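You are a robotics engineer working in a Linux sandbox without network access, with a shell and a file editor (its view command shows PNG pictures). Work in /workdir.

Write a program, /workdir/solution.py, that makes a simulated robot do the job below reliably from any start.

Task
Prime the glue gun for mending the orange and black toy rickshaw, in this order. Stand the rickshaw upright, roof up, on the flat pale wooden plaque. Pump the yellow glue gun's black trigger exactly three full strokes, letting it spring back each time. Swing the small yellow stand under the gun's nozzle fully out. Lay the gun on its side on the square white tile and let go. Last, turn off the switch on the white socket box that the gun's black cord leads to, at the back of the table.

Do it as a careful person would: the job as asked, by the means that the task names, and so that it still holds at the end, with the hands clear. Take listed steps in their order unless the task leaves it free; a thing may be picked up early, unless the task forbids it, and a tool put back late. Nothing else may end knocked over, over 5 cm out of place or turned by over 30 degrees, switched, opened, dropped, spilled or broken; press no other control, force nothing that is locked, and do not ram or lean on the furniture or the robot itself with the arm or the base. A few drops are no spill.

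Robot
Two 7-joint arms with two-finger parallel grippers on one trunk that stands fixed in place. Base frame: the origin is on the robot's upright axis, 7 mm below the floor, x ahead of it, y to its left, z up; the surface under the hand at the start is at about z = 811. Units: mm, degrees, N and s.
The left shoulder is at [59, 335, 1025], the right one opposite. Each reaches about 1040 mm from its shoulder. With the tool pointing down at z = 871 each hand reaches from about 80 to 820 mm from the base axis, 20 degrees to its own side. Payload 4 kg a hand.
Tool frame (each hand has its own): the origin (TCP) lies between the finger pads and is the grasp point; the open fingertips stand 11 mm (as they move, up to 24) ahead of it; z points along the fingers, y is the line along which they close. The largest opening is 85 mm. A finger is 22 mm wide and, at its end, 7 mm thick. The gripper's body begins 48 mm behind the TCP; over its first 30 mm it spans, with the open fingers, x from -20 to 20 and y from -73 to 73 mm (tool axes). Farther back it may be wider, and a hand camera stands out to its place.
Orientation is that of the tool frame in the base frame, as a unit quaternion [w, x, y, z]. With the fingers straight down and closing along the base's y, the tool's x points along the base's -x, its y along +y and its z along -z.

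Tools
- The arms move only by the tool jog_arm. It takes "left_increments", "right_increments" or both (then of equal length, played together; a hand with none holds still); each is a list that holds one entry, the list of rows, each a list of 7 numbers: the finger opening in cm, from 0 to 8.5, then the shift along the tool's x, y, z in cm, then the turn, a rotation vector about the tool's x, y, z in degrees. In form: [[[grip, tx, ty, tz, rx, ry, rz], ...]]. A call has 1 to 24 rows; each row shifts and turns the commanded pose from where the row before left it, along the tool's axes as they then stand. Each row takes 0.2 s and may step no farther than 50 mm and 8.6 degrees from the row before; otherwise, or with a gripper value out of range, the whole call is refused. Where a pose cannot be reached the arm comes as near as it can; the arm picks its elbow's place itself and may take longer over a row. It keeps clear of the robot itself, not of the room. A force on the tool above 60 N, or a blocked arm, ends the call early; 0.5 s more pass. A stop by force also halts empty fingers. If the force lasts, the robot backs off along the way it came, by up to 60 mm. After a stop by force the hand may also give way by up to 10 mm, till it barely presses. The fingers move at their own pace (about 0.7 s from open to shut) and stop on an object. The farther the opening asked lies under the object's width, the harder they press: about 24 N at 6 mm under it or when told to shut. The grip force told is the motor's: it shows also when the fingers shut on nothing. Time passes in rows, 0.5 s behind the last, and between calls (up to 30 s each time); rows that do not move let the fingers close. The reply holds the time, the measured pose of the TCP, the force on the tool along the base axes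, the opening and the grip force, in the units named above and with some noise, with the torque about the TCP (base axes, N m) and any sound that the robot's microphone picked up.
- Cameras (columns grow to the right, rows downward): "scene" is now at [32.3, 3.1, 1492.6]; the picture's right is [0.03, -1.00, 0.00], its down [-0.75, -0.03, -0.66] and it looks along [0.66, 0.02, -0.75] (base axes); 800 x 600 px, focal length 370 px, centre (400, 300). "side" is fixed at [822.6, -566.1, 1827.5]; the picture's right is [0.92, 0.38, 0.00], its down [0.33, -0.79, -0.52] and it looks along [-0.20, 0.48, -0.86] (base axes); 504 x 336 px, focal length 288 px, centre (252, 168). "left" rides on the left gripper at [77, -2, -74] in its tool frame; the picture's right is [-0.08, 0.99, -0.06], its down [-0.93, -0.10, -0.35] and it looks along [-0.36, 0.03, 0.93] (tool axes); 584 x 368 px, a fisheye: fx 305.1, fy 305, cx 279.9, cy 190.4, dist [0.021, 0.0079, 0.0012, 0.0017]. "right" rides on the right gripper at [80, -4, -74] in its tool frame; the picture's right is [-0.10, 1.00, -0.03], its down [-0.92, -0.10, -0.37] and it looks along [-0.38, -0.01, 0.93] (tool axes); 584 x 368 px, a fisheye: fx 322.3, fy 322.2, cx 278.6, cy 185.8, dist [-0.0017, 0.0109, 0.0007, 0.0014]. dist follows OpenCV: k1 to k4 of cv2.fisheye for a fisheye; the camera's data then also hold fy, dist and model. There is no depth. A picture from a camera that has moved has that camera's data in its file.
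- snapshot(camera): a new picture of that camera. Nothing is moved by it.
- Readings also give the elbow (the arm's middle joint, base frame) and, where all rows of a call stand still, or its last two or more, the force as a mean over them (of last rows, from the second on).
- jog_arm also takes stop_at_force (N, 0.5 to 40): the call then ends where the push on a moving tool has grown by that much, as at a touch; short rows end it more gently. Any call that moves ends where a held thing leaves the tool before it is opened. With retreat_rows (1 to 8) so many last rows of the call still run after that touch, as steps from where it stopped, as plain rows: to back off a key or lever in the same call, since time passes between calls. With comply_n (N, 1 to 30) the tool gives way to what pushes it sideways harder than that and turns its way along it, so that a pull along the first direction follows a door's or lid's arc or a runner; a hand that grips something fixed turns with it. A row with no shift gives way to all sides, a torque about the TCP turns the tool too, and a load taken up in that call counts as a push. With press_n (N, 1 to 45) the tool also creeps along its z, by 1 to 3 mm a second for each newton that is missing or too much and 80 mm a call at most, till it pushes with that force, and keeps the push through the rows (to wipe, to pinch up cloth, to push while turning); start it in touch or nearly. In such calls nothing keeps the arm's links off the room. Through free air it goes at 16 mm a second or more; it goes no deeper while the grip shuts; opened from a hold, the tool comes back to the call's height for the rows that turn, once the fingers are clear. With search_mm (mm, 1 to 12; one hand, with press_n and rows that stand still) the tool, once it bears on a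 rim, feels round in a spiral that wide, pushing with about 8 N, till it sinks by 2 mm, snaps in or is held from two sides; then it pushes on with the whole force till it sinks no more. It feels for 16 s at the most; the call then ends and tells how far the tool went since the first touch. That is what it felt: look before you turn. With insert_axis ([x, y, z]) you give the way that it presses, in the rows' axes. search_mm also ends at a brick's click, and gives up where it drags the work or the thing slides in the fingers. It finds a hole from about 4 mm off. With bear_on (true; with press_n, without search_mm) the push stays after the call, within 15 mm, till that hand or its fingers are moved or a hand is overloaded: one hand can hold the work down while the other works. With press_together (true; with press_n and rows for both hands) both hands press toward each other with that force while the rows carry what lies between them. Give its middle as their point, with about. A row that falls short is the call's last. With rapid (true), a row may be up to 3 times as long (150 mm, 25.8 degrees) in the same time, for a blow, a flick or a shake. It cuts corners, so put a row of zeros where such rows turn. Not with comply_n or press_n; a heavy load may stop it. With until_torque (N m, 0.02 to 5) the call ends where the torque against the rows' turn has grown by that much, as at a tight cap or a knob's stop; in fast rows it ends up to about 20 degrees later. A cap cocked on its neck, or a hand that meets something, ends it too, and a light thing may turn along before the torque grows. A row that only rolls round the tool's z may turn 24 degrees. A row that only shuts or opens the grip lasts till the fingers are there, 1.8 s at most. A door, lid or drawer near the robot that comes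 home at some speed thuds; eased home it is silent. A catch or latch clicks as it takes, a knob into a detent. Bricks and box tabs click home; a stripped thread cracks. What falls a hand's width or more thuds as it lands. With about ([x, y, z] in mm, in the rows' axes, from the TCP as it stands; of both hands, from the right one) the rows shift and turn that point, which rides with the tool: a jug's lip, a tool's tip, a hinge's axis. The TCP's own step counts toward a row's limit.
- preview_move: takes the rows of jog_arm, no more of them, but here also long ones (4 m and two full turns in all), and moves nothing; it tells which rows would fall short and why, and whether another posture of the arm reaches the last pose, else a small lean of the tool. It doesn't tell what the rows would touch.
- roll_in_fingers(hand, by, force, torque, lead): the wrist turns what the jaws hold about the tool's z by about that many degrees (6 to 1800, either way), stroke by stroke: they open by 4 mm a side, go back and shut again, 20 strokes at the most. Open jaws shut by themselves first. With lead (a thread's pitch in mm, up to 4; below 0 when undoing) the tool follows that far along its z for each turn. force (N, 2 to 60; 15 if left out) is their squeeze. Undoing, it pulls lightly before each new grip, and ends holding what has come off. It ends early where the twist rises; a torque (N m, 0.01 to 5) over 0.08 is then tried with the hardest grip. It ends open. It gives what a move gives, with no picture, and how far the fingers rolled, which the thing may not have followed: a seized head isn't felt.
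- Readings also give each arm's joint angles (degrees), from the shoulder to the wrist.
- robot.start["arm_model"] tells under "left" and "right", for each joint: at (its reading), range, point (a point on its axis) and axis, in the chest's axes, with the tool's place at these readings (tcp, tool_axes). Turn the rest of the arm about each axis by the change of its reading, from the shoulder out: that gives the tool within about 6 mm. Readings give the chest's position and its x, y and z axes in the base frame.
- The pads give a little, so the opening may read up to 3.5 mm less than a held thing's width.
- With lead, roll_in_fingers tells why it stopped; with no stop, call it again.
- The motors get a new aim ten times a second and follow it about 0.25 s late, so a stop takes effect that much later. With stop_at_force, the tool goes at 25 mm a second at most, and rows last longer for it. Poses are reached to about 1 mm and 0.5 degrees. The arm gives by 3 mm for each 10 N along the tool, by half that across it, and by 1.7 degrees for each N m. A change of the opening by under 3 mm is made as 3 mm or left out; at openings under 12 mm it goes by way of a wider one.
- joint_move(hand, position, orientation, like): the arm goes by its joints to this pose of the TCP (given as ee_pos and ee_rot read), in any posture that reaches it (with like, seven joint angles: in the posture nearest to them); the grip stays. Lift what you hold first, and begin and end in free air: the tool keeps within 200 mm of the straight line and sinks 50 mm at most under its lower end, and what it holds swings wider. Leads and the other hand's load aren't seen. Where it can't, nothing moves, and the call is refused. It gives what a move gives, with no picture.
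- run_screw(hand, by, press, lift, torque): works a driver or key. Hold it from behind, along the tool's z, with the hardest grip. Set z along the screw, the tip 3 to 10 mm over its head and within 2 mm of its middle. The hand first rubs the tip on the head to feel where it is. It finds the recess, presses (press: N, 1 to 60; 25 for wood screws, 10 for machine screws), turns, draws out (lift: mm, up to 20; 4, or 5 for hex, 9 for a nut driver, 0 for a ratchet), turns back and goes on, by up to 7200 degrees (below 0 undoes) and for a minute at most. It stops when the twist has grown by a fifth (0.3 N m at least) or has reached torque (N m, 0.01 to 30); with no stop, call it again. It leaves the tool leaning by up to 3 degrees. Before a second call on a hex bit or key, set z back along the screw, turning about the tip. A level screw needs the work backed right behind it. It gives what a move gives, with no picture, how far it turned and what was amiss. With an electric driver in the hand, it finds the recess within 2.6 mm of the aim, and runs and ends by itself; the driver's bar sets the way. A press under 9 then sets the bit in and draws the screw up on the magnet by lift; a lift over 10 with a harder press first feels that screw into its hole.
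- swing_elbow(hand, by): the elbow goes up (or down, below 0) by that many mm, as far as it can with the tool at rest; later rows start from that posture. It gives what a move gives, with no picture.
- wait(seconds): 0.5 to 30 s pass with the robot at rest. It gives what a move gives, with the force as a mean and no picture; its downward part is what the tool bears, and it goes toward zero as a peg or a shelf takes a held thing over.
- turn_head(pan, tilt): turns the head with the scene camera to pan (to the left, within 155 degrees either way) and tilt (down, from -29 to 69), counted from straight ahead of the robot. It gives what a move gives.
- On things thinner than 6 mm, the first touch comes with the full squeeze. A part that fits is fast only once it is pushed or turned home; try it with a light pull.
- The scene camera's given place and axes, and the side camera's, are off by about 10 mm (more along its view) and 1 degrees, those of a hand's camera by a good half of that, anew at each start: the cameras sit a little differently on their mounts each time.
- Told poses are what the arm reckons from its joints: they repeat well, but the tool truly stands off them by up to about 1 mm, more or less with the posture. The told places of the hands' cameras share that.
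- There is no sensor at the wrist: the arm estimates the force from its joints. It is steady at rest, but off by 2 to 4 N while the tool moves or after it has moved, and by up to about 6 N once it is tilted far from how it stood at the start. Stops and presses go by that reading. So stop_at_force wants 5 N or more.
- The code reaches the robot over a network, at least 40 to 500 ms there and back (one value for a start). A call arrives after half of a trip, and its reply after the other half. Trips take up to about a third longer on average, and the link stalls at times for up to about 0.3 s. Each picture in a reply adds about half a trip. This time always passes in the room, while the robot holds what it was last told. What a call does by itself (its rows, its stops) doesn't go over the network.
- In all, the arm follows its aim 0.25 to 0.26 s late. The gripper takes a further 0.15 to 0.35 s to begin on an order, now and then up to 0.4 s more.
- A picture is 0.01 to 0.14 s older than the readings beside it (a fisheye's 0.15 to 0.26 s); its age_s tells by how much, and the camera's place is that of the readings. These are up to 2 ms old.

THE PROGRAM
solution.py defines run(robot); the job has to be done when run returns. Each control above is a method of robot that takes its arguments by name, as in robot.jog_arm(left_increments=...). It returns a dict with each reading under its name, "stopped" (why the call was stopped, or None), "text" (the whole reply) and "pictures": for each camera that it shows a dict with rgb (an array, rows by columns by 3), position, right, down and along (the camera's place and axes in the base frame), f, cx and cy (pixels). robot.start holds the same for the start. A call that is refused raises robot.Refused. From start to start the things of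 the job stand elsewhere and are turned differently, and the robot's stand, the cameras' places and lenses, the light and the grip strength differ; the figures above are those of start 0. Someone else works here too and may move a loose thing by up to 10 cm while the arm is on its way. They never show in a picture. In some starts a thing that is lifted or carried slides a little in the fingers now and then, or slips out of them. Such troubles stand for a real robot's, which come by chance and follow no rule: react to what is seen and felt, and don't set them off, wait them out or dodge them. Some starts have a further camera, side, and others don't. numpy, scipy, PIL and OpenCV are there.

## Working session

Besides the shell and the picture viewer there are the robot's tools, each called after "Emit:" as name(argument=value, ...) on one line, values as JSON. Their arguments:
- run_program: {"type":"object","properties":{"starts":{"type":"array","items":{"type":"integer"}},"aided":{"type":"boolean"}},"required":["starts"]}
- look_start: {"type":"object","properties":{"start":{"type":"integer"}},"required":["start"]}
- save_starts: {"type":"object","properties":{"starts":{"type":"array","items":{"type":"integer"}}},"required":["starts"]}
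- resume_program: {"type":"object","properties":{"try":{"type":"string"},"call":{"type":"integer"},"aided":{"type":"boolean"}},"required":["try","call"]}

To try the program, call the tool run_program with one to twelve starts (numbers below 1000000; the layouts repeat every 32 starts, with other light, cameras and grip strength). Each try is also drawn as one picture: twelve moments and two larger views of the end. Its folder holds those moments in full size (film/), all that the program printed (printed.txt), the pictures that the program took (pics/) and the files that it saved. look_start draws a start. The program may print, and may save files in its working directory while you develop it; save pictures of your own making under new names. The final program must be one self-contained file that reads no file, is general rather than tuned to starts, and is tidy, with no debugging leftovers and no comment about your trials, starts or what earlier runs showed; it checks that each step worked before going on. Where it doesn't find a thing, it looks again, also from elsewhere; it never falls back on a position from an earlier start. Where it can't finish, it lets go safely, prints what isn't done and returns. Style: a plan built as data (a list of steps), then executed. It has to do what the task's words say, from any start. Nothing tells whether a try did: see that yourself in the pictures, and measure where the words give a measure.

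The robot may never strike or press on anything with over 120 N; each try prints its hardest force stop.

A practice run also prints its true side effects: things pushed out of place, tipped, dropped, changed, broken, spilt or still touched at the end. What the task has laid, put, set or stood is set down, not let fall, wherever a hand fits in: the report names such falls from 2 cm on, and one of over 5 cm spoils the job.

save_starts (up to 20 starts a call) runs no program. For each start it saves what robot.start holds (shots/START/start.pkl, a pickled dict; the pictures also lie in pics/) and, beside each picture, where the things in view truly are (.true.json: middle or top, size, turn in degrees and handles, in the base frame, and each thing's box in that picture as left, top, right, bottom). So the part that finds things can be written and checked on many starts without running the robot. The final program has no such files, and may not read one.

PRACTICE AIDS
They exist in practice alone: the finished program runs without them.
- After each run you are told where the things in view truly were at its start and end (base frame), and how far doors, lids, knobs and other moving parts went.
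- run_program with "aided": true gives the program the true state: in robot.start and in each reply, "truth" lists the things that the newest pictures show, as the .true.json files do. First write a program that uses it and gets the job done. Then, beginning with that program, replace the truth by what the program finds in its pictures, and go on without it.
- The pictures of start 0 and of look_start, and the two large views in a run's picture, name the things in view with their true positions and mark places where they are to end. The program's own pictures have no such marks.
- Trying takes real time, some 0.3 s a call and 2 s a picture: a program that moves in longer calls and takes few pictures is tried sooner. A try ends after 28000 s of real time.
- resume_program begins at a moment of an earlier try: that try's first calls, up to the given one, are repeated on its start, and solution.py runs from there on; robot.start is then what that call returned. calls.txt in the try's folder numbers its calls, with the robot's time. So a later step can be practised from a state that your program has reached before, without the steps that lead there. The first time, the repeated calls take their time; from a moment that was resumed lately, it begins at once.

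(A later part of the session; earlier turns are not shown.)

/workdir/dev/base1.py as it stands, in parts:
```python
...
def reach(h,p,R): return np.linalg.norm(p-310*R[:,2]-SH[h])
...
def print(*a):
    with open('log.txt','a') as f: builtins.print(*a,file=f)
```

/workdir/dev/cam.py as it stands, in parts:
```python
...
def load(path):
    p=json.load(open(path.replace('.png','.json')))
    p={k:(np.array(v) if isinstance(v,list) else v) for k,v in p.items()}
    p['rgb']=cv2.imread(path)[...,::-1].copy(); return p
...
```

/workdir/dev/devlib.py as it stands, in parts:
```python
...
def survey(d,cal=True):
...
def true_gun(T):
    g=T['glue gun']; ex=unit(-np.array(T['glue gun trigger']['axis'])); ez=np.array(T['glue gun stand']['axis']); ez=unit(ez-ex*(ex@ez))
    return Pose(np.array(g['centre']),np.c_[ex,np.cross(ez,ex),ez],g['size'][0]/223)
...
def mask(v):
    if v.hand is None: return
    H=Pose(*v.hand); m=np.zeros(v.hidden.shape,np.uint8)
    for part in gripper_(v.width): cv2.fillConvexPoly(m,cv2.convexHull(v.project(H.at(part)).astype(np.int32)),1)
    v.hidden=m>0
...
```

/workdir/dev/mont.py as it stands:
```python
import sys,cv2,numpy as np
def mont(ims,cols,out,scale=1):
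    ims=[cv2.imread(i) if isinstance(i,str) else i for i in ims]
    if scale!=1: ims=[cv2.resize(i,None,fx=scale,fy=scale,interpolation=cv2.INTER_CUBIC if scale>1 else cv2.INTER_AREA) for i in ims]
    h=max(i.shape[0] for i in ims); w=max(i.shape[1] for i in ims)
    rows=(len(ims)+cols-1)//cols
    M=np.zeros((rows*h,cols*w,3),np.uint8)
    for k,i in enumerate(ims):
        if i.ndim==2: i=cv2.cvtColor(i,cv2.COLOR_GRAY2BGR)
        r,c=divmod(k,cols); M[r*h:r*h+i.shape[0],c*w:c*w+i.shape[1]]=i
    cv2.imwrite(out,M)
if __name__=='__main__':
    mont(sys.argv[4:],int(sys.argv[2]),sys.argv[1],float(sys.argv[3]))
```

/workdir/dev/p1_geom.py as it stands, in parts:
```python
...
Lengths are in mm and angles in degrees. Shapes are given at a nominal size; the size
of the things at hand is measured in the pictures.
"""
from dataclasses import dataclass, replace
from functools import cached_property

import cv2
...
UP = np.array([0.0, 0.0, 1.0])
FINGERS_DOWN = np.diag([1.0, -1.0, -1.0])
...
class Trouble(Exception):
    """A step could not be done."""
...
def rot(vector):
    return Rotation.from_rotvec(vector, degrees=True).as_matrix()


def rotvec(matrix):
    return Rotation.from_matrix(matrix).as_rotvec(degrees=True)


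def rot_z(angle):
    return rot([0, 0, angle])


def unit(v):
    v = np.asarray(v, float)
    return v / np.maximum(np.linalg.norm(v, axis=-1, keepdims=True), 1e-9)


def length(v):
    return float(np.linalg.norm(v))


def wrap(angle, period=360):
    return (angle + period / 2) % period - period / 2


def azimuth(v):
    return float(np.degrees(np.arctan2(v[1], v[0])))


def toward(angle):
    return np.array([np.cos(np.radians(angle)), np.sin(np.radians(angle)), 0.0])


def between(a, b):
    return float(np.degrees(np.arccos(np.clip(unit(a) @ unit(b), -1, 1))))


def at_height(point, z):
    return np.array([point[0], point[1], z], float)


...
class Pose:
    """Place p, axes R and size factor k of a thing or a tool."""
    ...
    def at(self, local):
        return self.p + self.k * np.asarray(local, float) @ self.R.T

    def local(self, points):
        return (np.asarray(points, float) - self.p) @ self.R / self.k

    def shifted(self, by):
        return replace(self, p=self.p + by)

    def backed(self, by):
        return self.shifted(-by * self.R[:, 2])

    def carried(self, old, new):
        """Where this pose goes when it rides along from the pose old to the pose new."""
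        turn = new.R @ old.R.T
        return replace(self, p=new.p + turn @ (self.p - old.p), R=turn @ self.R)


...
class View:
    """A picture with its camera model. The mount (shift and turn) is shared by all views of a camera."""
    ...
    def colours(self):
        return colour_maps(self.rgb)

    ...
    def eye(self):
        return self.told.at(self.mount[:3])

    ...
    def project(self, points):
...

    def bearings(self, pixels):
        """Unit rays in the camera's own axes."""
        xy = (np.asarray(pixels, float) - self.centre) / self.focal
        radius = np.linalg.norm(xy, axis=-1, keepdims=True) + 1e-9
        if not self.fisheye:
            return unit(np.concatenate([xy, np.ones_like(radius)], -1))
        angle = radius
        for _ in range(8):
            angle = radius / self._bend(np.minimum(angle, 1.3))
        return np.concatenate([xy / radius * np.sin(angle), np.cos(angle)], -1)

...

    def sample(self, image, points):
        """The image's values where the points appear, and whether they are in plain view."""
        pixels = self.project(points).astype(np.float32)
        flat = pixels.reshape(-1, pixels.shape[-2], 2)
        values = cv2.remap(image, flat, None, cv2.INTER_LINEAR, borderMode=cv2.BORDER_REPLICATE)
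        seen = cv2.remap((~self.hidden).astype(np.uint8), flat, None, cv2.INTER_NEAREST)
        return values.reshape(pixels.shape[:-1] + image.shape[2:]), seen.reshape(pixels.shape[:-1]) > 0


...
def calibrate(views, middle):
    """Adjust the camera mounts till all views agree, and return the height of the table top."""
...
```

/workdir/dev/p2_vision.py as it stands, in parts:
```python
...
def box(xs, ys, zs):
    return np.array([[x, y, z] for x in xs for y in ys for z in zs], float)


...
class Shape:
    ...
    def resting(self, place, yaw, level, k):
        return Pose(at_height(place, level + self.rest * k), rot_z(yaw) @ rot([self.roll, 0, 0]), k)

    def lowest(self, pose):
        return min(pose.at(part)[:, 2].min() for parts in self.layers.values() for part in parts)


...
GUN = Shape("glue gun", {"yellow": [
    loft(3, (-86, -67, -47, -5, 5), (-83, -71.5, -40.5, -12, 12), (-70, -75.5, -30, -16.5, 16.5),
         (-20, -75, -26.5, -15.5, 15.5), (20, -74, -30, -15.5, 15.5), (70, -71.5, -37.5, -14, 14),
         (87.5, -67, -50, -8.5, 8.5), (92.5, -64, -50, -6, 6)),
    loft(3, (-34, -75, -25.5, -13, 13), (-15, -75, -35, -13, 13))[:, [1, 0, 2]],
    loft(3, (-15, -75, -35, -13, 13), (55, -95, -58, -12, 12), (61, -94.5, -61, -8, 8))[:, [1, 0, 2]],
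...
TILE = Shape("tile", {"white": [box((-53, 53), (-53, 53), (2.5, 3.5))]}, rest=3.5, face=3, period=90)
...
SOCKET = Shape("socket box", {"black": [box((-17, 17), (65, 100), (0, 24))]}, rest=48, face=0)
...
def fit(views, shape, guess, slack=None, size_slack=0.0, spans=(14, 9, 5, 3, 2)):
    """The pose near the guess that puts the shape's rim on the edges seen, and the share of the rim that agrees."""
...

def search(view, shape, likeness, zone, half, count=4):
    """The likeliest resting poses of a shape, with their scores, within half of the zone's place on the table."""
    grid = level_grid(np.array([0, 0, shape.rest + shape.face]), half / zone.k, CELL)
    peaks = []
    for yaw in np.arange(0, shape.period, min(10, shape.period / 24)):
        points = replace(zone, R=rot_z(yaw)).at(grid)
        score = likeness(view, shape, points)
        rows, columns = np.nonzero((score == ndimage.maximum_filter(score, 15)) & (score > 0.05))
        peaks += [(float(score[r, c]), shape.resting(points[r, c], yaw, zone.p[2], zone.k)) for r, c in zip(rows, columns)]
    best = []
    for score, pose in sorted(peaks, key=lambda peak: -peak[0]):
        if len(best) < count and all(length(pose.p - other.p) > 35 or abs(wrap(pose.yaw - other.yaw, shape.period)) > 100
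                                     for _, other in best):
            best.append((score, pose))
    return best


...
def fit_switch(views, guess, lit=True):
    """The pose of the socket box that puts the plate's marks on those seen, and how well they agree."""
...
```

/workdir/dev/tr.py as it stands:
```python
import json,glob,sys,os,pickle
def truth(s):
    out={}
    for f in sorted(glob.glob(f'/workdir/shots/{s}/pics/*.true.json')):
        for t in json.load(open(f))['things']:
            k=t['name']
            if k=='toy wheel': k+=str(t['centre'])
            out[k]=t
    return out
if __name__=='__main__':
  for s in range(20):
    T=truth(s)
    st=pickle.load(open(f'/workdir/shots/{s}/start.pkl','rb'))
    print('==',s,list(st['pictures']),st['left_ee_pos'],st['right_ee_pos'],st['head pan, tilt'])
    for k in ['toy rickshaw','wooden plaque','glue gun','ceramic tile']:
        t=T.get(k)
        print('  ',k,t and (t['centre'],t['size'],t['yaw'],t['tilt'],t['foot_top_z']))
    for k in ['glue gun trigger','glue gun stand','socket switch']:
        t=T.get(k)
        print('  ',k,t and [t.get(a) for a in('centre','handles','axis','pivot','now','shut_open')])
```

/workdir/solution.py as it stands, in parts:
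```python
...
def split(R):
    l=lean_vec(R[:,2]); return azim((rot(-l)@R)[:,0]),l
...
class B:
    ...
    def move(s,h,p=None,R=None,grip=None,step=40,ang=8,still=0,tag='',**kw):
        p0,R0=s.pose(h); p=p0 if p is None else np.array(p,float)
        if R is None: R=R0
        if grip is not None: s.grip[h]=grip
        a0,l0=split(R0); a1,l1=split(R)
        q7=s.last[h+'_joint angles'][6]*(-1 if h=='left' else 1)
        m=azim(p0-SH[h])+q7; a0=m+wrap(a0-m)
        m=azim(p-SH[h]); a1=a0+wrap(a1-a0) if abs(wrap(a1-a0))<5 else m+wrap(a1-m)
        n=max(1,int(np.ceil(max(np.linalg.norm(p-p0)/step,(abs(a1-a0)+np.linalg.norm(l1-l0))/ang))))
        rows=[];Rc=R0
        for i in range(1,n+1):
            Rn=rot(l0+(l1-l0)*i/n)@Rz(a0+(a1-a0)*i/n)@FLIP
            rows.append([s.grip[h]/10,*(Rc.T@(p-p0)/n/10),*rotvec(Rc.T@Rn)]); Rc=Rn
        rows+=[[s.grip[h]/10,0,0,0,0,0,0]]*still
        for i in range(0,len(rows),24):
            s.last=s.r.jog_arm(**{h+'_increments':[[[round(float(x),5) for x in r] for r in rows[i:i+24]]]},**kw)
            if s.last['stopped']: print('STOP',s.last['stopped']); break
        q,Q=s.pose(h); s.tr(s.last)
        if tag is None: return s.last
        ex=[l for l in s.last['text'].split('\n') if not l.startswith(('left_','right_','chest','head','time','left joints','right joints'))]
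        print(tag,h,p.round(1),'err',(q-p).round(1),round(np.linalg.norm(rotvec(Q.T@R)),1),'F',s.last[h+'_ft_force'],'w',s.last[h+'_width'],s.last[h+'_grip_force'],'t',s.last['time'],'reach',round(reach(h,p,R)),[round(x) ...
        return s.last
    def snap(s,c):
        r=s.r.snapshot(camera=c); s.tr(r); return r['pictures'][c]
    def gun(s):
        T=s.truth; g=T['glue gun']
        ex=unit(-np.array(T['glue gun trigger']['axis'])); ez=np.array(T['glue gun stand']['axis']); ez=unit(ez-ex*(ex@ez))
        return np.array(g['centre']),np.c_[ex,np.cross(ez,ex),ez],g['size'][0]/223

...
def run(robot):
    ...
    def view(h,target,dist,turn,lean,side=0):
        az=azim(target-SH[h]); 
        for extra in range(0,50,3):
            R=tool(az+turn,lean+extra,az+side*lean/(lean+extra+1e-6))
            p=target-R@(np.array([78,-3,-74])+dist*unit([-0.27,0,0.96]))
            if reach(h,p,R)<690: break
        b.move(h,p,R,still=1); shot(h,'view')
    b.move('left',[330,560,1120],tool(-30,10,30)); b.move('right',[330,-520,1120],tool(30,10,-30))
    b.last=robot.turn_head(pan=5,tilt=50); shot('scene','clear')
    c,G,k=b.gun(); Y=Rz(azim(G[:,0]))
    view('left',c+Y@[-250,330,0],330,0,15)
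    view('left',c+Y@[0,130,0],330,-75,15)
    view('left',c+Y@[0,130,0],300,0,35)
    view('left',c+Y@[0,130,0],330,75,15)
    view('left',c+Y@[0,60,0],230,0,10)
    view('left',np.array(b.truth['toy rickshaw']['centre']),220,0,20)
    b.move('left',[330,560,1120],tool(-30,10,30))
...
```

View /tmp/m.png

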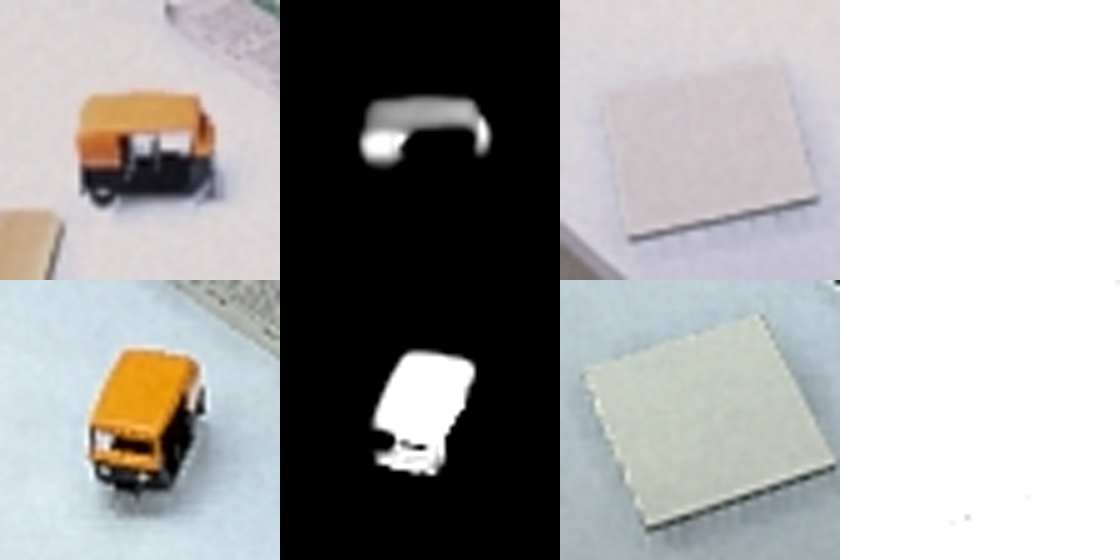

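```bash
cd /workdir && df -h . | tail -1; ls runs/007_start2 runs/007_start2/pics | head -30 | tr '\n' ' '; cat > /tmp/b.py <<'E'
exec(open('/workdir/dev/devlib.py').read())
from tr import truth
st=pickle.load(open('shots/0/start.pkl','rb')); m=st['arm_model']['left']; print(m if not isinstance(m,dict) else {k:(v if k!='joints' else [j['range'] for j in v]) for k,v in m.items()})
for s in (2,8,13,17):
    V,T,M,tz=survey(f'runs/007_start{s}')
    for v in V: mask(v)
    G=true_gun(T); G,_=fit(V[5:],GUN,G); v=V[-3]
    print(G.local(T['glue gun stand']['pivot']),G.local(T['glue gun stand']['centre']),G.local(T['glue gun trigger']['handles'][0]),end=' ')
    A=np.arange(20,150,1.)
    for r in (12,16,20,24,28,31,33):
        P=np.array([[60,-39,0]+r*toward(a) for a in A]); y=v.sample(v.colours['yellow'],G.at(P))[0]>0.5; y&=A<100
        print(r,(int(A[y].min()),int(A[y].max())) if y.any() else None,end=' ')
    print()
for s in range(22):
    T=truth(s); st=pickle.load(open(f'shots/{s}/start.pkl','rb')); tz=T['wooden plaque']['foot_top_z'][0]; r=T['toy rickshaw']; d=np.array(r['centre'])-[59,335,0]; p=np.array(T['wooden plaque']['centre'])-[59,335,0]
    print(s,round(min(st['left_ee_pos'][2],st['right_ee_pos'][2])-tz),round(length(d[:2])),round(wrap(r['yaw']-azimuth(d))),round(length(p[:2])),end=' | ')
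E
python3 /tmp/b.py
```

```text
/dev/vda        252G  1.7G   80G   3% /
runs/007_start2: cal.pkl calls.txt film film.png log.txt pics printed.txt shots.pkl solution.py  runs/007_start2/pics: 000_left.json 000_left.png 000_right.json 000_right.png 000_scene.json 000_scene.png 000_side.json 000_side.png 005_scene.json 005_scene.png 007_left.json 007_left.png 010_left.json 010_left.png 012_left.json 012_left.png 015_left.json 015_left.png {'at': [-10.16, 18.97, -47.57, 85.91, 13.97, 81.26, 141.9], 'range': [[-175.0, 175.0], [-126.0, 126.0], [-175.0, 175.0], [2.0, 145.0], [-175.0, 175.0], [-117.0, 117.0], [-175.0, 175.0]], 'point': [[60.0, 330.0, -128.4], [59.1, 335.3, 0.0], [125.3, 353.6, 198.9], [189.0, 360.7, 399.4], [347.7, 228.9, 369.4], [430.2, 164.3, 353.4], [430.0, 163.9, 185.9]], 'axis': [[0.0, 0.0, -1.0], [-0.1764, 0.9843, 0.0], [0.32, 0.0574, 0.9457], [0.568, 0.7873, -0.24], [0.7791, -0.6083, -0.1514], [0.6152, 0.7884, -0.0013], [-0.0003, -0.0014, -1.0]], 'slides': [False, False, False, False, False, False, False], 'tcp': [430.0, 163.7, 43.9], 'tool_axes': [[-1.0, -0.0022, 0.0003], [-0.0022, 1.0, -0.0014], [-0.0003, -0.0014, -1.0]]}
[ 59.8 -37.9   1.1] [ 64.3 -27.    0.7] [ -6.1 -13.1   0.1] 12 (49, 99) 16 (54, 92) 20 (52, 77) 24 (51, 70) 28 (55, 67) 31 (57, 64) 33 None 
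[ 59.4 -38.8  -0.8] [ 64.4 -28.2  -1. ] [ -5.8 -13.2  -1.7] 12 (47, 99) 16 (55, 81) 20 (52, 71) 24 (51, 66) 28 (54, 63) 31 (56, 61) 33 None 
[ 59.7 -38.3   1.1] [ 63.5 -27.9   0.9] [ -5.5 -13.    1. ] 12 (50, 99) 16 (55, 92) 20 (53, 78) 24 (52, 70) 28 (55, 67) 31 (58, 64) 33 None 
[ 61.1 -38.4  -0.5] [ 64.7 -28.6  -0.7] [ -4.7 -14.   -0.6] 12 (52, 99) 16 (54, 88) 20 (52, 75) 24 (52, 70) 28 (55, 66) 31 (59, 63) 33 None 
0 258 428 -60 293 | 1 261 458 0 206 | 2 284 560 56 391 | 3 263 439 -109 329 | 4 297 519 73 288 | 5 261 433 -49 224 | 6 306 467 105 346 | 7 328 519 -73 298 | 8 315 870 176 637 | 9 274 467 -34 434 | 10 300 900 -81 775 | 11 258 457 77 373 | 12 300 443 -123 298 | 13 260 474 -161 375 | 14 262 487 -133 296 | 15 251 483 -139 324 | 16 294 458 170 297 | 17 248 546 22 392 | 18 295 559 154 308 | 19 255 447 133 308 | 20 276 465 -16 231 | 21 307 411 61 387 | 
```

```bash
cd /workdir && cat >> dev/p2_vision.py <<'E'


# ---------------------------------------------------------------- finding things

def locate(views, shape, zone, half, size_slack=0.0):
    """Search one view after the other for a thing that all of them bear out; None if there is none."""
    likeness = {TILE: tile_likeness, SOCKET: socket_likeness}.get(shape, colour_likeness)
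    for view in views:
        rated = []
        for score, guess in search(view, shape, likeness, zone, half):
            if shape is SOCKET:
                pose, agreement = fit_switch(views, guess)
                merit = 2.5 * score * agreement * fit(views, shape, pose, spans=(5, 3))[1]
            else:
                pose, agreement = fit(views, shape, guess, size_slack=size_slack)
                merit = score * agreement ** 2
            rated.append((merit, pose))
        merit, pose = max(rated, key=lambda entry: entry[0], default=(0, None))
        note("locate", shape.name, view.camera, [round(entry[0], 2) for entry in rated])  # DEV
        if merit > 0.42:
            return pose
    return None


STAND_PIVOT = np.array([60, -38.5, 0])
STAND_OUT = 140  # direction in the gun's frame of the stand when it is fully out


def stand_angle(view, gun):
    """The direction in which the stand points in the gun's frame; None if it is not seen."""
    angles = np.arange(20.0, 175.0)
    spokes = STAND_PIVOT + np.array([[radius * toward(a) for radius in range(22, 30)] for a in angles])
    yellow, seen = view.sample(view.colours["yellow"], gun.at(spokes))
    band = ndimage.uniform_filter1d((yellow * seen).mean(1), 13)
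    contrast = band[16:-16] - np.maximum(band[:-32], band[32:])
    return float(angles[16 + np.argmax(contrast)]) if contrast.max() > 0.25 else None


def trigger_is_out(view, gun):
    """Whether the trigger fills the place where its front lies when it has sprung back."""
    black, seen = view.sample(view.colours["black"], gun.at(box((-12, -10), (-18, -14, -10), [4])))
    return not seen.any() or black[seen].mean() > 0.4
E
sed -i 's/zone, half, count=4)/zone, half, count=6)/' dev/p2_vision.py
cat > dev/p3_robot.py <<'E'


# ---------------------------------------------------------------- the robot

HAND_LENGTH = 310  # from the wrist to the TCP
STRETCH = 715      # from the shoulder to the wrist, with the elbow still a little bent
WIDE_OPEN = 85
LENS = np.array([78, -3, -74])  # the hand camera in the tool frame
GAZE = unit([-0.3, 0, 0.95])    # a line of sight of that camera that passes well clear of the fingers


def tool_axes(heading, lean=0.0, way=0.0):
    """Fingers down with the camera toward the heading, then swung by the lean to point along the way."""
    return rot(np.cross(-UP, toward(way)) * lean) @ rot_z(heading) @ FINGERS_DOWN


def heading_and_lean(axes):
    lean = unit(np.cross(-UP, axes[:, 2])) * between(-UP, axes[:, 2])
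    return azimuth((rot(-lean) @ axes)[:, 0]), lean


def fingertip(opening):
    """How far the fingertips stand ahead of the TCP; they swing forward on their links as they close."""
    return np.sqrt(57.15 ** 2 - (opening / 2 - 4.9) ** 2) - 32.04


def finger_parts(opening):
    tip, half = fingertip(opening), opening / 2
    pad = np.concatenate([box((-13, 13), (half - 2, half + 9), [tip + 1]), box((-15, 15), (half - 2, half + 24), [tip - 45])])
    link = np.concatenate([box((-20, 20), (half - 4, half + 32), [tip - 40]), box((-22, 22), (0, max(45, half + 34)), [-70])])
    return [part * [1, side, 1] for part in (pad, link) for side in (1, -1)]


class Arm:
    def __init__(self, body, side):
        self.body = body
        self.side = side
        self.sign = 1 if side == "left" else -1
        self.shoulder = np.array([59.0, 335.0 * self.sign, 1025.0])
        self.grip = min(WIDE_OPEN, self.width)

    def reading(self, name):
        return np.array(self.body.readings[f"{self.side}_{name}"], float)

    @property
    def pose(self):
        return Pose(self.reading("ee_pos"), Rotation.from_quat(np.roll(self.reading("ee_rot"), -1)).as_matrix())

    @property
    def width(self):
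        return float(self.reading("width"))

    def stretch(self, pose):
        return length(pose.backed(HAND_LENGTH).p - self.shoulder)

    def twist(self, pose):
        """How far the hand is turned from the middle of its range."""
        return wrap(heading_and_lean(pose.R)[0] - azimuth(pose.p - self.shoulder))

    def bulk(self):
        """Convex parts that enclose the palm, its camera and the arm."""
        hand = self.pose
        joints = [hand.backed(150).p, hand.backed(HAND_LENGTH).p, self.reading("elbow"), self.shoulder]
        cube = box((-42, 42), (-42, 42), (-42, 42))
        return [hand.at(box((-36, 36), (-44, 44), (-150, -65))), hand.at(box((30, 102), (-28, 28), (-125, -68))),
                *(spot + cube for a, b in zip(joints, joints[1:]) for spot in np.linspace(a, b, 7))]

    def path(self, goals, step, turn):
        """Poses along straight lines through the goals; the hand turns the way round that its joint allows."""
        here = self.pose
        heading, lean = heading_and_lean(here.R)
        by_joint = azimuth(here.p - self.shoulder) - self.sign * self.reading("joint angles")[6]
        state = np.array([*here.p, by_joint + wrap(heading - by_joint), *lean])
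        poses = []
        for goal in goals:
            heading, lean = heading_and_lean(goal.R)
            nearest = state[3] + wrap(heading - state[3])
            heading = nearest if abs(nearest - state[3]) < 15 else azimuth(goal.p - self.shoulder) + self.twist(goal)
            change = np.array([*goal.p, heading, *lean]) - state
            rows = int(max(length(change[:3]) / step, (abs(change[3]) + length(change[4:])) / turn)) + 1
            for _ in range(rows):
                state = state + change / rows
                poses.append(Pose(state[:3], rot(state[4:]) @ rot_z(state[3]) @ FINGERS_DOWN))
        return poses

    def play(self, poses, grip=None, **options):
        """Go through the poses, one to a row. Returns why the arm stopped short, or None."""
        self.grip = float(np.clip(self.grip if grip is None else grip, 0, WIDE_OPEN))
        for first in range(0, len(poses), 24):
            part = poses[first:first + 24]
            rows = [[float(value) for value in (self.grip / 10, *(a.local(b.p) / 10), *rotvec(a.R.T @ b.R))]
                    for a, b in zip([self.pose, *part], part)]
            stopped = self.body.call("jog_arm", **{f"{self.side}_increments": [rows]}, **options)["stopped"]
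            note_move(self, part[-1], stopped)  # DEV
            if stopped:
                return stopped
            if length(self.pose.p - part[-1].p) > 9:
                return "the arm fell short"
        return None

    def feel(self, goal, force, step=4):
        """Go toward the goal till the hand meets that force. Returns why it stopped short, or None."""
        return self.play(self.path([goal], step, 3), stop_at_force=force)

    def move(self, *goals, grip=None, step=40, turn=7):
        poses = self.path(goals, step, turn)
        stopped = self.play([*poses, poses[-1]], grip)
        if stopped:
            raise Trouble(f"the {self.side} hand stopped on its way: {stopped}")

    def set_grip(self, grip, rows=2):
        self.play([self.pose] * rows, grip)

    def travel(self, goal, grip=None):
        """Move to the goal; if it is far, then by a way above the things on the table."""
        here = self.pose
        far = length((goal.p - here.p)[:2]) > 50 or length(rotvec(here.R.T @ goal.R)) > 30
        lifted = [replace(pose, p=at_height(pose.p, self.body.headroom))
                  for pose in (here, goal) if far and pose.p[2] < self.body.headroom]
        self.move(*lifted, goal, grip=grip)

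    def park(self):
        rest = Pose(np.array([300.0, 460.0 * self.sign, 1130.0]), tool_axes(-30 * self.sign, 10, 30 * self.sign))
        if length(rest.p - self.pose.p) > 20:
            self.travel(rest, WIDE_OPEN)

    def look(self):
        return self.body.look(self.side)

    def view(self, target, distance, turn=0, lean=15):
        """Take the hand camera to that distance from the target and look at it."""
        way = azimuth(target - self.shoulder)
        for tilt in range(lean, 66, 3):
            axes = tool_axes(way + turn, tilt, way)
            pose = Pose(target - axes @ (LENS + distance * GAZE), axes)
            pose = pose.backed(max(0, (pose.p[2] - self.body.headroom + 30) / axes[2, 2]))
            if self.stretch(pose) < STRETCH - 20:
                self.travel(pose, WIDE_OPEN)
                return self.look()
        raise Trouble("that place is too far off to look at")


class Body:
    """The robot with its newest readings and what is known of its cameras."""

    def __init__(self, robot):
        self.robot = robot
        self.readings = dict(robot.start)
        self.left, self.right = self.arms = Arm(self, "left"), Arm(self, "right")
        self.mounts = {camera: np.zeros(6) for camera in ("scene", "left", "right")}
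        self.headroom = min(arm.pose.p[2] for arm in self.arms)

    def call(self, control, **arguments):
        try:
            reply = getattr(self.robot, control)(**arguments)
        except self.robot.Refused as refusal:
            raise Trouble(f"the robot refused {control}: {refusal}") from refusal
        self.readings.update(reply)
        note_reply(reply)  # DEV
        return reply

    def look(self, camera):
        """A new view, in which what the robot itself covers is marked as hidden."""
        view = View(camera, self.call("snapshot", camera=camera)["pictures"][camera], self.mounts[camera])
        for arm in self.arms:
            view.hide([arm.pose.at(part) for part in finger_parts(arm.width)] + (arm.bulk() if arm.side != camera else []))
        note_view(self, view)  # DEV
        return view

    def overviews(self):
        """Views of the table from the head, with the hands out of the way: ahead, then to each side."""
        for arm in self.arms:
            arm.park()
        for pan in (5, 30, -30):
            self.call("turn_head", pan=pan, tilt=50)
            yield self.look("scene")

    def nearer_arm(self, point):
        return min(self.arms, key=lambda arm: length(point - arm.shoulder))
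E
python3 - <<'E'
s=open('/workdir/dev/p1_geom.py').read()
a=s.index("    def bearings(self"); b=s.index("    def sample(self")
s=s[:a]+'''    def hide(self, parts):
        """Mark what lies behind these convex parts as not in view."""
        cover = self.hidden.astype(np.uint8)
        for part in parts:
            if ((part - self.eye) @ self.axes[:, 2]).min() > 10:
                cv2.fillConvexPoly(cover, cv2.convexHull(self.project(part).astype(np.int32)), 1)
        self.hidden = cover > 0

'''+s[b:]
open('/workdir/dev/p1_geom.py','w').write(s)
E
cat > dev/devnotes.py <<'E'


import pickle as _pickle
np.set_printoptions(precision=1, suppress=True, linewidth=200)
_D = {"t": 0, "truth": {}, "n": 0}
_NAMES = {"glue gun": "glue gun", "rickshaw": "toy rickshaw", "plaque": "wooden plaque", "tile": "ceramic tile"}
def note(*a):
    with open("log.txt", "a") as f:
        print(f"{_D['t']:6.1f}", *[round(float(x), 2) if isinstance(x, (float, np.floating)) else x for x in a], file=f)
def note_reply(r):
    _D["t"] = r.get("time", _D["t"]) or _D["t"]
    for t in r.get("truth") or []:
        old = _D["truth"].get(t["name"])
        if old and t["name"] in _NAMES.values() and length(np.array(old["centre"]) - t["centre"]) > 4:
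            note("      TRUE", t["name"], t["centre"], t.get("yaw"), t.get("tilt"))
        if old and "now" in t and abs(old["now"] - t["now"]) > 0.5: note("      TRUE", t["name"], t["now"])
        _D["truth"][t["name"]] = t
    for l in (r.get("text") or "").split("\n"):
        if l.startswith("heard"): note("     ", l)
def note_move(arm, goal, stopped):
    p = arm.pose; h, l = heading_and_lean(p.R)
    note("  mv", arm.side[0], p.p.round(), "h", round(h), "l", round(length(l)), "err", round(length(p.p - goal.p), 1), round(length(rotvec(p.R.T @ goal.R)), 1),
         "F", arm.reading("ft_force"), "w", arm.width, float(arm.reading("grip_force")), "q", [round(x) for x in arm.reading("joint angles")[[3, 5, 6]]], stopped or "")
def note_view(body, view):
    view.n = _D["n"]; _D["n"] += 1
    with open("views.pkl", "ab") as f:
        _pickle.dump(dict(camera=view.camera, mount=view.mount.copy(), hidden=np.packbits(view.hidden), t=_D["t"], truth={k: v for k, v in _D["truth"].items() if "gun" in k or "socket" in k or k in _NAMES.values()}), f)
    note("  view", view.n, view.camera)
def off_truth(shape, pose):
    T = _D["truth"]
    out = f"{pose.p} yaw {pose.yaw:.1f} tilt {between(pose.R[:, 2], UP):.1f}"
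    try:
        if shape is SOCKET:
            t = T["socket switch"]; return out + f" ERR {pose.p - t['pivot'] + 2 * UP} {wrap(pose.yaw - azimuth(t['axis']) + 90):.1f}"
        t = T[_NAMES[shape.name]]
        out += f" ERR {pose.p - t['centre']} {wrap(pose.yaw - t['yaw'], shape.period):.1f}"
        if shape is GUN: out += f" {between(pose.R[:, 2], T['glue gun stand']['axis']):.1f} k {pose.k * 223 / t['size'][0]:.3f}"
    except KeyError:
        pass
    return out
E
cat > dev/build.py <<'E'
import glob,sys
final='final' in sys.argv
src=''.join(open(f).read() for f in sorted(glob.glob('/workdir/dev/p[0-9]_*.py')))
if final: src=''.join(l for l in src.splitlines(True) if not l.rstrip().endswith('# DEV'))
else:
    src+=open('/workdir/dev/devnotes.py').read()
    for extra in sys.argv[1:]: src+='\n'+open(extra).read()
compile(src,'solution.py','exec')
open('/workdir/solution.py','w').write(src); print('built','final' if final else 'dev',len(src.splitlines()),'lines')
E
```

```text
(no output)
```

```bash
cd /workdir && python3 - <<'E'
s=open('/workdir/dev/p3_robot.py').read()
s=s.replace('''    def twist(self, pose):''','''    def within_reach(self, pose):
        """The pose, drawn toward the shoulder by as much as it lies out of reach."""
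        return pose.shifted(-1.2 * max(0, self.stretch(pose) - STRETCH) * toward(azimuth(pose.p - self.shoulder)))

    def easiest(self, choices):
        """Of choices (cost, hand pose, result), the result of the cheapest that the arm reaches; or None."""
        rated = [(cost + (self.twist(pose) / 70) ** 2, result) for cost, pose, result in choices
                 if self.stretch(pose.shifted(25 * UP)) < STRETCH and abs(self.twist(pose)) < 150]
        return min(rated, key=lambda entry: entry[0], default=(0, None))[1]

    def twist(self, pose):''')
s=s.replace("lifted = [replace(pose, p=at_height(pose.p, self.body.headroom))\n","lifted = [self.within_reach(replace(pose, p=at_height(pose.p, self.body.headroom)))\n")
s=s.replace('''    def park(self):''','''    def back_off(self, by):
        self.move(self.pose.backed(min(by, 45)), self.within_reach(self.pose.backed(by)), step=25)

    def park(self):''')
open('/workdir/dev/p3_robot.py','w').write(s)
E
cat > dev/p4_job.py <<'E'


# ---------------------------------------------------------------- where the hands go

HOVER = 130        # the hand looks from this far before it goes in
CLEARANCE = 14     # of a carried thing over what it is to be set on
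TRIGGER_SPAN = 76.5  # from the back of the handle to the front of the released trigger
TRIGGER_TRAVEL = 15
HELD_YAW = -85     # of the held gun: the nozzle points to the free hand


def rickshaw_grasp(arm, toy):
    """Across the hood, leaning along the toy as far as the reach asks for; None if that is not enough."""
    choices = []
    for heading, pitch, swivel, roll in product((0, 180), range(0, 56, 5), (0, -12, 12), (0, -8, 8)):
        along = 10 if heading and pitch > 25 else -22
        grasp = Pose(toy.at([along, 0, 16]), rot_z(swivel) @ toy.R @ rot([roll, 0, 0]) @ tool_axes(heading, pitch, heading))
        choices.append((pitch / 10 + abs(swivel) / 3 + abs(roll) / 2 + heading / 180, grasp, grasp))
    return arm.easiest(choices)


def barrel_grasp(arm, gun):
    grasps = {pitch: Pose(gun.at([18, -52, 12]), gun.R @ tool_axes(0, pitch, 0)) for pitch in range(0, 46, 3)}
    return arm.easiest((pitch, grasp, grasp) for pitch, grasp in grasps.items())


def handle_grasp(arm, gun):
    grasp = Pose(gun.at([-61.5, 6, 0]), gun.R @ tool_axes(-73)).backed(14)
    return arm.easiest([(0, grasp, grasp)])


def trigger_grasp(arm, gun):
    """One finger behind the handle and one in front of the trigger."""
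    grasp = Pose(gun.at([-40, -14, 0]), gun.R @ tool_axes(-90)).backed(6)
    return arm.easiest([(0, grasp, grasp)])


def stand_push(gun, angle):
    """Shut fingers against the end of the stand when it points at that angle, leaning away from the other hand."""
    tips = gun.at(STAND_PIVOT) + gun.R @ rot_z(angle) @ [21 * gun.k + 11, -11, -8]
    return Pose(tips, gun.R @ tool_axes(angle, 20, 180)).backed(fingertip(0))


def rocker_push(arm, socket):
    """The lower edge of the shut fingers on the OFF end of the rocker."""
    choices = []
    for lean in range(40, 62, 3):
        axes = tool_axes(socket.yaw, lean, socket.yaw)
        push = Pose(socket.at([-14.5, 0, 12]) - axes @ [-11, 0, fingertip(0)], axes)
        choices.append((lean, push, push))
    return arm.easiest(choices)


def tilt(pose):
    return between(pose.R[:, 2], UP)


def require(value, complaint):
    if value is None or value is False:
        raise Trouble(complaint)
    return value


# ---------------------------------------------------------------- the job

class Job:
    def __init__(self, robot):
        self.body = Body(robot)
        self.hand, self.helper = self.body.left, self.body.right
        self.table = None   # a place on the table top, with the size factor of the things
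        self.places = {}    # where each thing was last known to be
        self.held = None    # the thing in the hand
        self.bench = None   # a free place on the table, behind the gun's saucer
        self.strokes = 0

    # -------- seeing

    def survey(self):
        """Find the gun, then measure the cameras and the table from views around it."""
        for overview in self.body.overviews():
            zones = (Pose(np.array([700.0, 50.0, 780.0]), np.eye(3), k) for k in (0.95, 0.83, 1.08))
            gun = next(filter(None, (locate([overview], GUN, zone, 550, 0.08) for zone in zones)), None)
            if gun:
                break
        require(gun, "the glue gun is not in sight")
        middle = overview.eye + (gun.at([0, 100, -GUN.rest]) - overview.eye) * 0.93 / gun.k
        self.body.headroom = middle[2] + 170
        views = [overview]
        for arm in self.body.arms:
            views += [arm.view(middle, distance, turn * arm.sign, lean)
                      for distance, turn, lean in ((310, -75, 15), (290, 0, 35), (310, 75, 15))]
            arm.park()
        level = calibrate(views, middle)
        self.body.headroom = level + 170
        zone = Pose(at_height(middle, level), np.eye(3), 0.93 * (overview.eye[2] - level) / (overview.eye[2] - middle[2]))
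        gun = require(locate(views, GUN, zone, 300, 0.05), "the views of the glue gun do not agree")
        self.table = replace(zone, k=gun.k)
        self.places[GUN] = gun
        self.bench = at_height(gun.at([-150, -20, 0]), level)
        note("SURVEY guess", middle[2], "level", level, "k", gun.k, off_truth(GUN, gun), self.body.mounts)  # DEV

    def all_in_sight(self):
        return all(self.seek(shape) for shape in (RICKSHAW, PLAQUE))

    def sweep(self, shape):
        """Views in which to search for a thing, with the middle and half width of what they cover."""
        for view in self.body.overviews():
            yield view, self.table.p, 750
        spots = [self.bench + offset for offset in ([-130, -80, 0], [0, 350, 0], [330, -450, 0], [-130, 200, 0], [330, 400, 0])]
        for spot in ([self.places[shape].p] if shape in self.places else []) + spots:
            arm = self.body.nearer_arm(spot)
            yield arm.view(spot, 450), spot, 350
            arm.park()

    def seek(self, shape):
        """Search the whole table for a thing."""
        for view, middle, half in self.sweep(shape):
            pose = locate([view], shape, replace(self.table, p=at_height(middle, self.table.p[2])), half)
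            if pose:
                self.places[shape] = pose
                note("SEEK", shape.name, off_truth(shape, pose))  # DEV
                return pose
        raise Trouble(f"the {shape.name} is not in sight")

    def follow(self, shape, views, under=None):
        """Find a thing again in new views, at or near its last place; None if it is not there."""
        if under:
            views = [copy(view) for view in views]
            for view in views:
                view.hide([self.places[under].at(part) for parts in under.layers.values() for part in parts])
        last = self.places[shape]
        pose, agreement = fit(views, shape, last, slack=(8, 8) if shape is self.held else None)
        note("FOLLOW", shape.name, agreement, off_truth(shape, pose))  # DEV
        if agreement < 0.72:
            found = locate(views, shape, replace(self.table, p=at_height(last.p, self.table.p[2])), 260)
            pose = found or (pose if agreement > 0.55 else None)
            note("  ->", pose and off_truth(shape, pose))  # DEV
        if pose:
            self.places[shape] = pose
        return pose

    def glance(self):
        return [self.hand.look(), self.body.look("scene")]

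    # -------- handling

    def reach_for(self, shape, grasp_of, opening):
        """Bring the open fingers round a thing, following it if it is moved meanwhile."""
        for _ in range(6):
            aim = require(grasp_of(self.hand, self.places[shape]), f"the {shape.name} is out of reach")
            self.hand.travel(self.hand.within_reach(aim.backed(HOVER)), opening)
            pose = self.follow(shape, self.glance())
            if not pose:
                self.seek(shape)
                continue
            grasp = require(grasp_of(self.hand, pose), f"the {shape.name} is out of reach")
            if length(grasp.p - aim.p) > 25 or length(rotvec(aim.R.T @ grasp.R)) > 20:
                continue
            self.hand.move(grasp.backed(50), step=25)
            if not self.stayed(shape, pose):
                continue
            if not self.hand.feel(grasp, 9) or length(self.hand.pose.p - grasp.p) < 4:
                return grasp
            self.hand.back_off(60)
        raise Trouble(f"the fingers did not get round the {shape.name}")

    def stayed(self, shape, pose):
        now = self.follow(shape, [self.hand.look()])
        return now is not None and length((now.p - pose.p)[:2]) < 4 and abs(wrap(now.yaw - pose.yaw)) < 4

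    def pick_up(self, shape, grasp_of, width):
        width *= self.table.k
        self.reach_for(shape, grasp_of, width + 22)
        self.hand.set_grip(width - 16, 3)
        self.held, self.width, self.taken_from = shape, width, self.places[shape]
        require(abs(self.hand.width - width) < 9, f"the fingers missed the {shape.name}")

    def hand_for(self, goal):
        """The hand's pose that puts the held thing at the goal."""
        return self.hand.pose.carried(self.places[self.held], goal)

    def carry(self, *goals):
        start = self.hand.pose
        try:
            self.hand.move(*[self.hand_for(goal) for goal in goals], step=18, turn=6)
        finally:
            self.places[self.held] = self.places[self.held].carried(start, self.hand.pose)
        require(self.has_hold(), f"the {self.held.name} slipped out of the fingers")

    def has_hold(self):
        return self.held is not None and self.hand.width > self.width - 12

    def set_down(self, level):
        """Lower the held thing till it bears on what is at that level, and let go."""
        start = self.hand.pose
        drop = self.held.lowest(self.places[self.held]) - level
        if self.has_hold() and not self.hand.feel(start.shifted(-max(0, drop - 6) * UP), 8):
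            self.hand.feel(start.shifted(-(drop + 4) * UP), 6, step=1.2)
        self.places[self.held] = self.places[self.held].carried(start, self.hand.pose)
        self.held = None
        self.hand.set_grip(self.width + 20)
        self.hand.back_off(HOVER)

    def put_on(self, support, goal_on):
        """Carry the held thing over a support, looking again till it is right above its goal, and set it down."""
        views = self.glance()
        for _ in range(5):
            pose = require(self.follow(self.held, views), f"the {self.held.name} is not seen in the hand")
            base = require(self.follow(support, views, under=self.held), f"the {support.name} is not in sight")
            top = base.at([0, 0, support.rest])
            goal = goal_on(replace(base, p=top)).shifted(CLEARANCE * UP)
            if length((goal.p - pose.p)[:2]) < 5 and length(rotvec(pose.R.T @ goal.R)) < 10:
                return self.set_down(top[2])
            self.carry(replace(pose, p=at_height(pose.p, max(pose.p[2], goal.p[2]))), goal)
            views = self.glance()
        raise Trouble(f"the {self.held.name} does not come to rest over the {support.name}")

    def let_go(self):
        """Free both hands safely, whatever they were doing."""
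        for arm in (self.helper, self.hand):
            with suppress(Trouble):
                if arm is self.hand and self.held:
                    self.set_down(self.table.p[2])
                elif arm.pose.p[2] < self.body.headroom - 60:
                    arm.set_grip(arm.width + 20 if arm is self.hand else arm.grip)
                    arm.back_off(80)
                if arm is self.helper:
                    arm.park()

    # -------- the rickshaw

    def stand_rickshaw(self):
        self.pick_up(RICKSHAW, rickshaw_grasp, 52)
        self.carry(self.places[RICKSHAW].shifted((2 * PLAQUE.rest + CLEARANCE) * UP))
        self.put_on(PLAQUE, self.rickshaw_goal)

    def rickshaw_goal(self, top):
        goals = [RICKSHAW.resting(top.p, top.yaw + turn, top.p[2], top.k) for turn in range(0, 360, 15)]
        choices = [(abs(wrap(goal.yaw - top.yaw, 180)) / 15 + abs(wrap(goal.yaw - self.places[RICKSHAW].yaw)) / 45,
                    self.hand_for(goal), goal) for goal in goals]
        return require(self.hand.easiest(choices), "the plaque is out of reach")

    def rickshaw_stands(self):
        views = self.glance()
        toy, plaque = self.follow(RICKSHAW, views), self.follow(PLAQUE, views, under=RICKSHAW)
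        return bool(toy and plaque) and tilt(toy) < 15 and length((toy.p - plaque.p)[:2]) < 18

    # -------- the trigger

    def pump_trigger(self):
        if not trigger_grasp(self.hand, self.places[GUN]):
            self.fetch_gun()
        k = self.table.k
        opening = min(WIDE_OPEN, TRIGGER_SPAN * k + 9)
        self.reach_for(GUN, trigger_grasp, opening)
        while self.strokes < 3:
            self.stroke(opening, (TRIGGER_SPAN - TRIGGER_TRAVEL) * k)
        self.hand.back_off(HOVER)

    def fetch_gun(self):
        """Lay the gun down nearer, where the hand can come at the trigger from above."""
        self.pick_up(GUN, barrel_grasp, 45)
        gun = self.places[GUN]
        choices = []
        for back, side in product(range(100, 300, 10), range(-40, 130, 20)):
            goal = GUN.resting(gun.at([-back, side, 0]), gun.yaw, self.table.p[2], gun.k)
            rim = goal.at(np.concatenate(GUN.layers["yellow"]))
            crowding = sum(max(0, 100 - np.linalg.norm(rim - self.places[other].p, axis=1).min()) for other in (TILE, PLAQUE))
            grasp = trigger_grasp(self.hand, goal.shifted(15 * gun.R[:, 0]))
            if grasp:
                choices.append((np.hypot(back, side) + 3 * crowding, grasp, goal))
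        goal = require(self.hand.easiest(choices), "there is no place for the glue gun within reach")
        self.carry(gun.shifted(18 * UP), gun.shifted(18 * UP - 80 * toward(gun.yaw)), goal.shifted(CLEARANCE * UP))
        self.set_down(self.table.p[2])

    def stroke(self, opening, pressed):
        """Squeeze and release. The hand shifts as the jaws move, so that the rear finger stays where it is."""
        rest = require(trigger_grasp(self.hand, self.places[GUN]), "the glue gun is out of reach")
        shift = rest.R[:, 1] * TRIGGER_TRAVEL * self.table.k / 2
        rise = fingertip(pressed) - fingertip(opening)
        self.hand.play([rest.shifted(along * shift).backed(up * rise)
                        for along, up in ((0.1, 0.2), (0.4, 0.7), (0.8, 1), (1, 1))], grip=0)
        for _ in range(6):
            width = self.hand.width
            self.body.call("wait", seconds=1.5)
            if width - self.hand.width < 0.3 and self.hand.width < pressed + 3:
                break
        full = -8 < self.hand.width - pressed < 3
        self.strokes += full
        note("STROKE", self.strokes, self.hand.width / self.table.k, self.hand.reading("grip_force"), self.hand.reading("ft_force"))  # DEV
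        self.hand.play([rest.shifted(along * shift).backed(up * rise)
                        for along, up in ((0.9, 1), (0.5, 1), (0, 0.6), (0, 0))], grip=opening)
        require(full, "the trigger did not go all the way in")
        for _ in range(4):
            self.body.call("wait", seconds=1.5)
            view = self.hand.look()
            if trigger_is_out(view, require(self.follow(GUN, [view]), "the glue gun is gone from the fingers")):
                return
        raise Trouble("the trigger did not spring back")

    def trigger_pumped(self):
        return self.strokes == 3

    # -------- the stand

    def hold_gun(self):
        if self.held is not GUN:
            self.pick_up(GUN, handle_grasp, 38)
            self.carry(self.places[GUN].shifted(22 * UP))

    def swing_stand(self):
        self.hold_gun()
        gun = self.places[GUN]
        middle = np.array([-19, -37, 0])
        over_bench = self.bench + 40 * UP
        self.carry(*[Pose(over_bench - gun.k * rot_z(yaw) @ middle, rot_z(yaw), gun.k) for yaw in (gun.yaw, HELD_YAW)])
        self.helper.travel(stand_push(self.places[GUN], 35).backed(110), 0)
        angle = self.see_stand()
        gun = self.places[GUN]
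        self.helper.move(stand_push(gun, angle - 22).backed(35))
        require(not self.helper.feel(stand_push(gun, angle - 22), 9), "the fingers met something beside the stand")
        self.helper.play([stand_push(gun, a) for a in np.linspace(angle - 18, STAND_OUT - 1, 24)], stop_at_force=35)
        end = self.helper.pose
        self.helper.move(end.shifted(6 * end.R[:, 1]), end.shifted(6 * end.R[:, 1]).backed(110), step=20)

    def see_stand(self):
        views = [self.helper.look(), self.hand.look()]
        require(self.has_hold(), "the glue gun slipped out of the fingers")
        gun = require(self.follow(GUN, views), "the glue gun is not seen in the hand")
        note("STAND", stand_angle(views[0], gun))  # DEV
        return require(stand_angle(views[0], gun), "the stand is not in sight")

    def stand_is_out(self):
        return self.see_stand() > STAND_OUT - 9

    # -------- the tile

    def lay_gun(self):
        self.helper.park()
        self.hold_gun()
        self.put_on(TILE, self.gun_goal)

    def gun_goal(self, top):
        goals = {turn: Pose(top.p - top.k * rot_z(HELD_YAW + turn) @ [-15, -24, -16], rot_z(HELD_YAW + turn), top.k)
                 for turn in range(0, 91, 15)}
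        return require(self.hand.easiest((turn, self.hand_for(goal), goal) for turn, goal in goals.items()),
                       "the tile is out of reach")

    def gun_lies(self):
        views = self.glance()
        gun, tile = self.follow(GUN, views), self.follow(TILE, views, under=GUN)
        return bool(gun and tile) and tilt(gun) < 15 and length((gun.at([-15, -24, 0]) - tile.p)[:2]) < 18

    # -------- the switch

    def turn_off(self):
        arm = self.body.nearer_arm(self.seek(SOCKET).p)
        socket = self.see_socket(arm, (420, 280, 190))
        push = require(rocker_push(arm, socket), "the switch is out of reach")
        sight = unit(socket.R @ [0.45, 0, -1])
        arm.move(push.shifted(-60 * sight), grip=0)
        arm.set_grip(0)
        arm.move(push.shifted(-14 * sight), step=15)
        arm.feel(push.shifted(8 * sight), 6, step=1.2)
        if "click" not in self.body.readings["text"]:
            arm.feel(arm.pose.shifted(socket.R @ [-7, 0, -14]), 40, step=1.5)
        arm.move(arm.pose.shifted(-60 * sight), step=20)

    def see_socket(self, arm, distances):
        views = []
        for distance in distances:
            views.insert(0, arm.view(self.places[SOCKET].at([0, 30, 0]), distance, lean=40))
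            socket, agreement = fit_switch(views[:2], self.places[SOCKET])
            note("SOCKET", agreement, off_truth(SOCKET, socket))  # DEV
            require(agreement > 0.55, "the switch is not where it seemed to be")
            self.places[SOCKET] = socket
        return socket

    def lamp_is_dark(self):
        socket = self.places[SOCKET]
        view = self.body.nearer_arm(socket.p).view(socket.at([0, 30, 0]), 220, lean=40)
        lit, dark = (fit_switch([view], socket, state)[1] for state in (True, False))
        note("LAMP", lit, dark)  # DEV
        return dark > max(lit, 0.4)


# ---------------------------------------------------------------- the plan

@dataclass
class Step:
    name: str
    act: Callable
    check: Callable
    tries: int


PLAN = [
    Step("find the things on the table", Job.survey, Job.all_in_sight, 2),
    Step("stand the rickshaw on the plaque", Job.stand_rickshaw, Job.rickshaw_stands, 6),
    Step("pump the trigger three full strokes", Job.pump_trigger, Job.trigger_pumped, 5),
    Step("swing the stand fully out", Job.swing_stand, Job.stand_is_out, 6),
    Step("lay the glue gun on the tile", Job.lay_gun, Job.gun_lies, 6),
    Step("turn off the switch on the socket box", Job.turn_off, Job.lamp_is_dark, 4),
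]


def carry_out(job, step):
    for _ in range(step.tries):
        note("=====", step.name)  # DEV
        try:
            step.act(job)
            if step.check(job):
                return True
            print(f"{step.name}: the check failed")
        except Trouble as trouble:
            print(f"{step.name}: {trouble}")
            note("TROUBLE", trouble)  # DEV
            job.let_go()
    return False


def run(robot):
    job = Job(robot)
    remaining = list(PLAN)
    try:
        while remaining and carry_out(job, remaining[0]):
            remaining.pop(0)
    finally:
        job.let_go()
        for arm in job.body.arms:
            with suppress(Trouble):
                arm.park()
        print("Not done: " + "; ".join(step.name for step in remaining) if remaining else "All steps done.")
E
python3 - <<'E'
s=open('/workdir/dev/p1_geom.py').read()
s=s.replace("from dataclasses import dataclass, replace\nfrom functools import cached_property\n","from contextlib import suppress\nfrom copy import copy\nfrom dataclasses import dataclass, replace\nfrom functools import cached_property\nfrom itertools import product\nfrom typing import Callable\n")
open('/workdir/dev/p1_geom.py','w').write(s)
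s=open('/workdir/dev/p4_job.py').read()
s=s.replace("for shape in (RICKSHAW, PLAQUE))","for shape in (RICKSHAW, PLAQUE, TILE))")
s=s.replace("    if value is None or value is False:","    if not value:")
open('/workdir/dev/p4_job.py','w').write(s)
E
python3 dev/build.py && python3 -c "import solution"
```

```text
built dev 1246 lines
```

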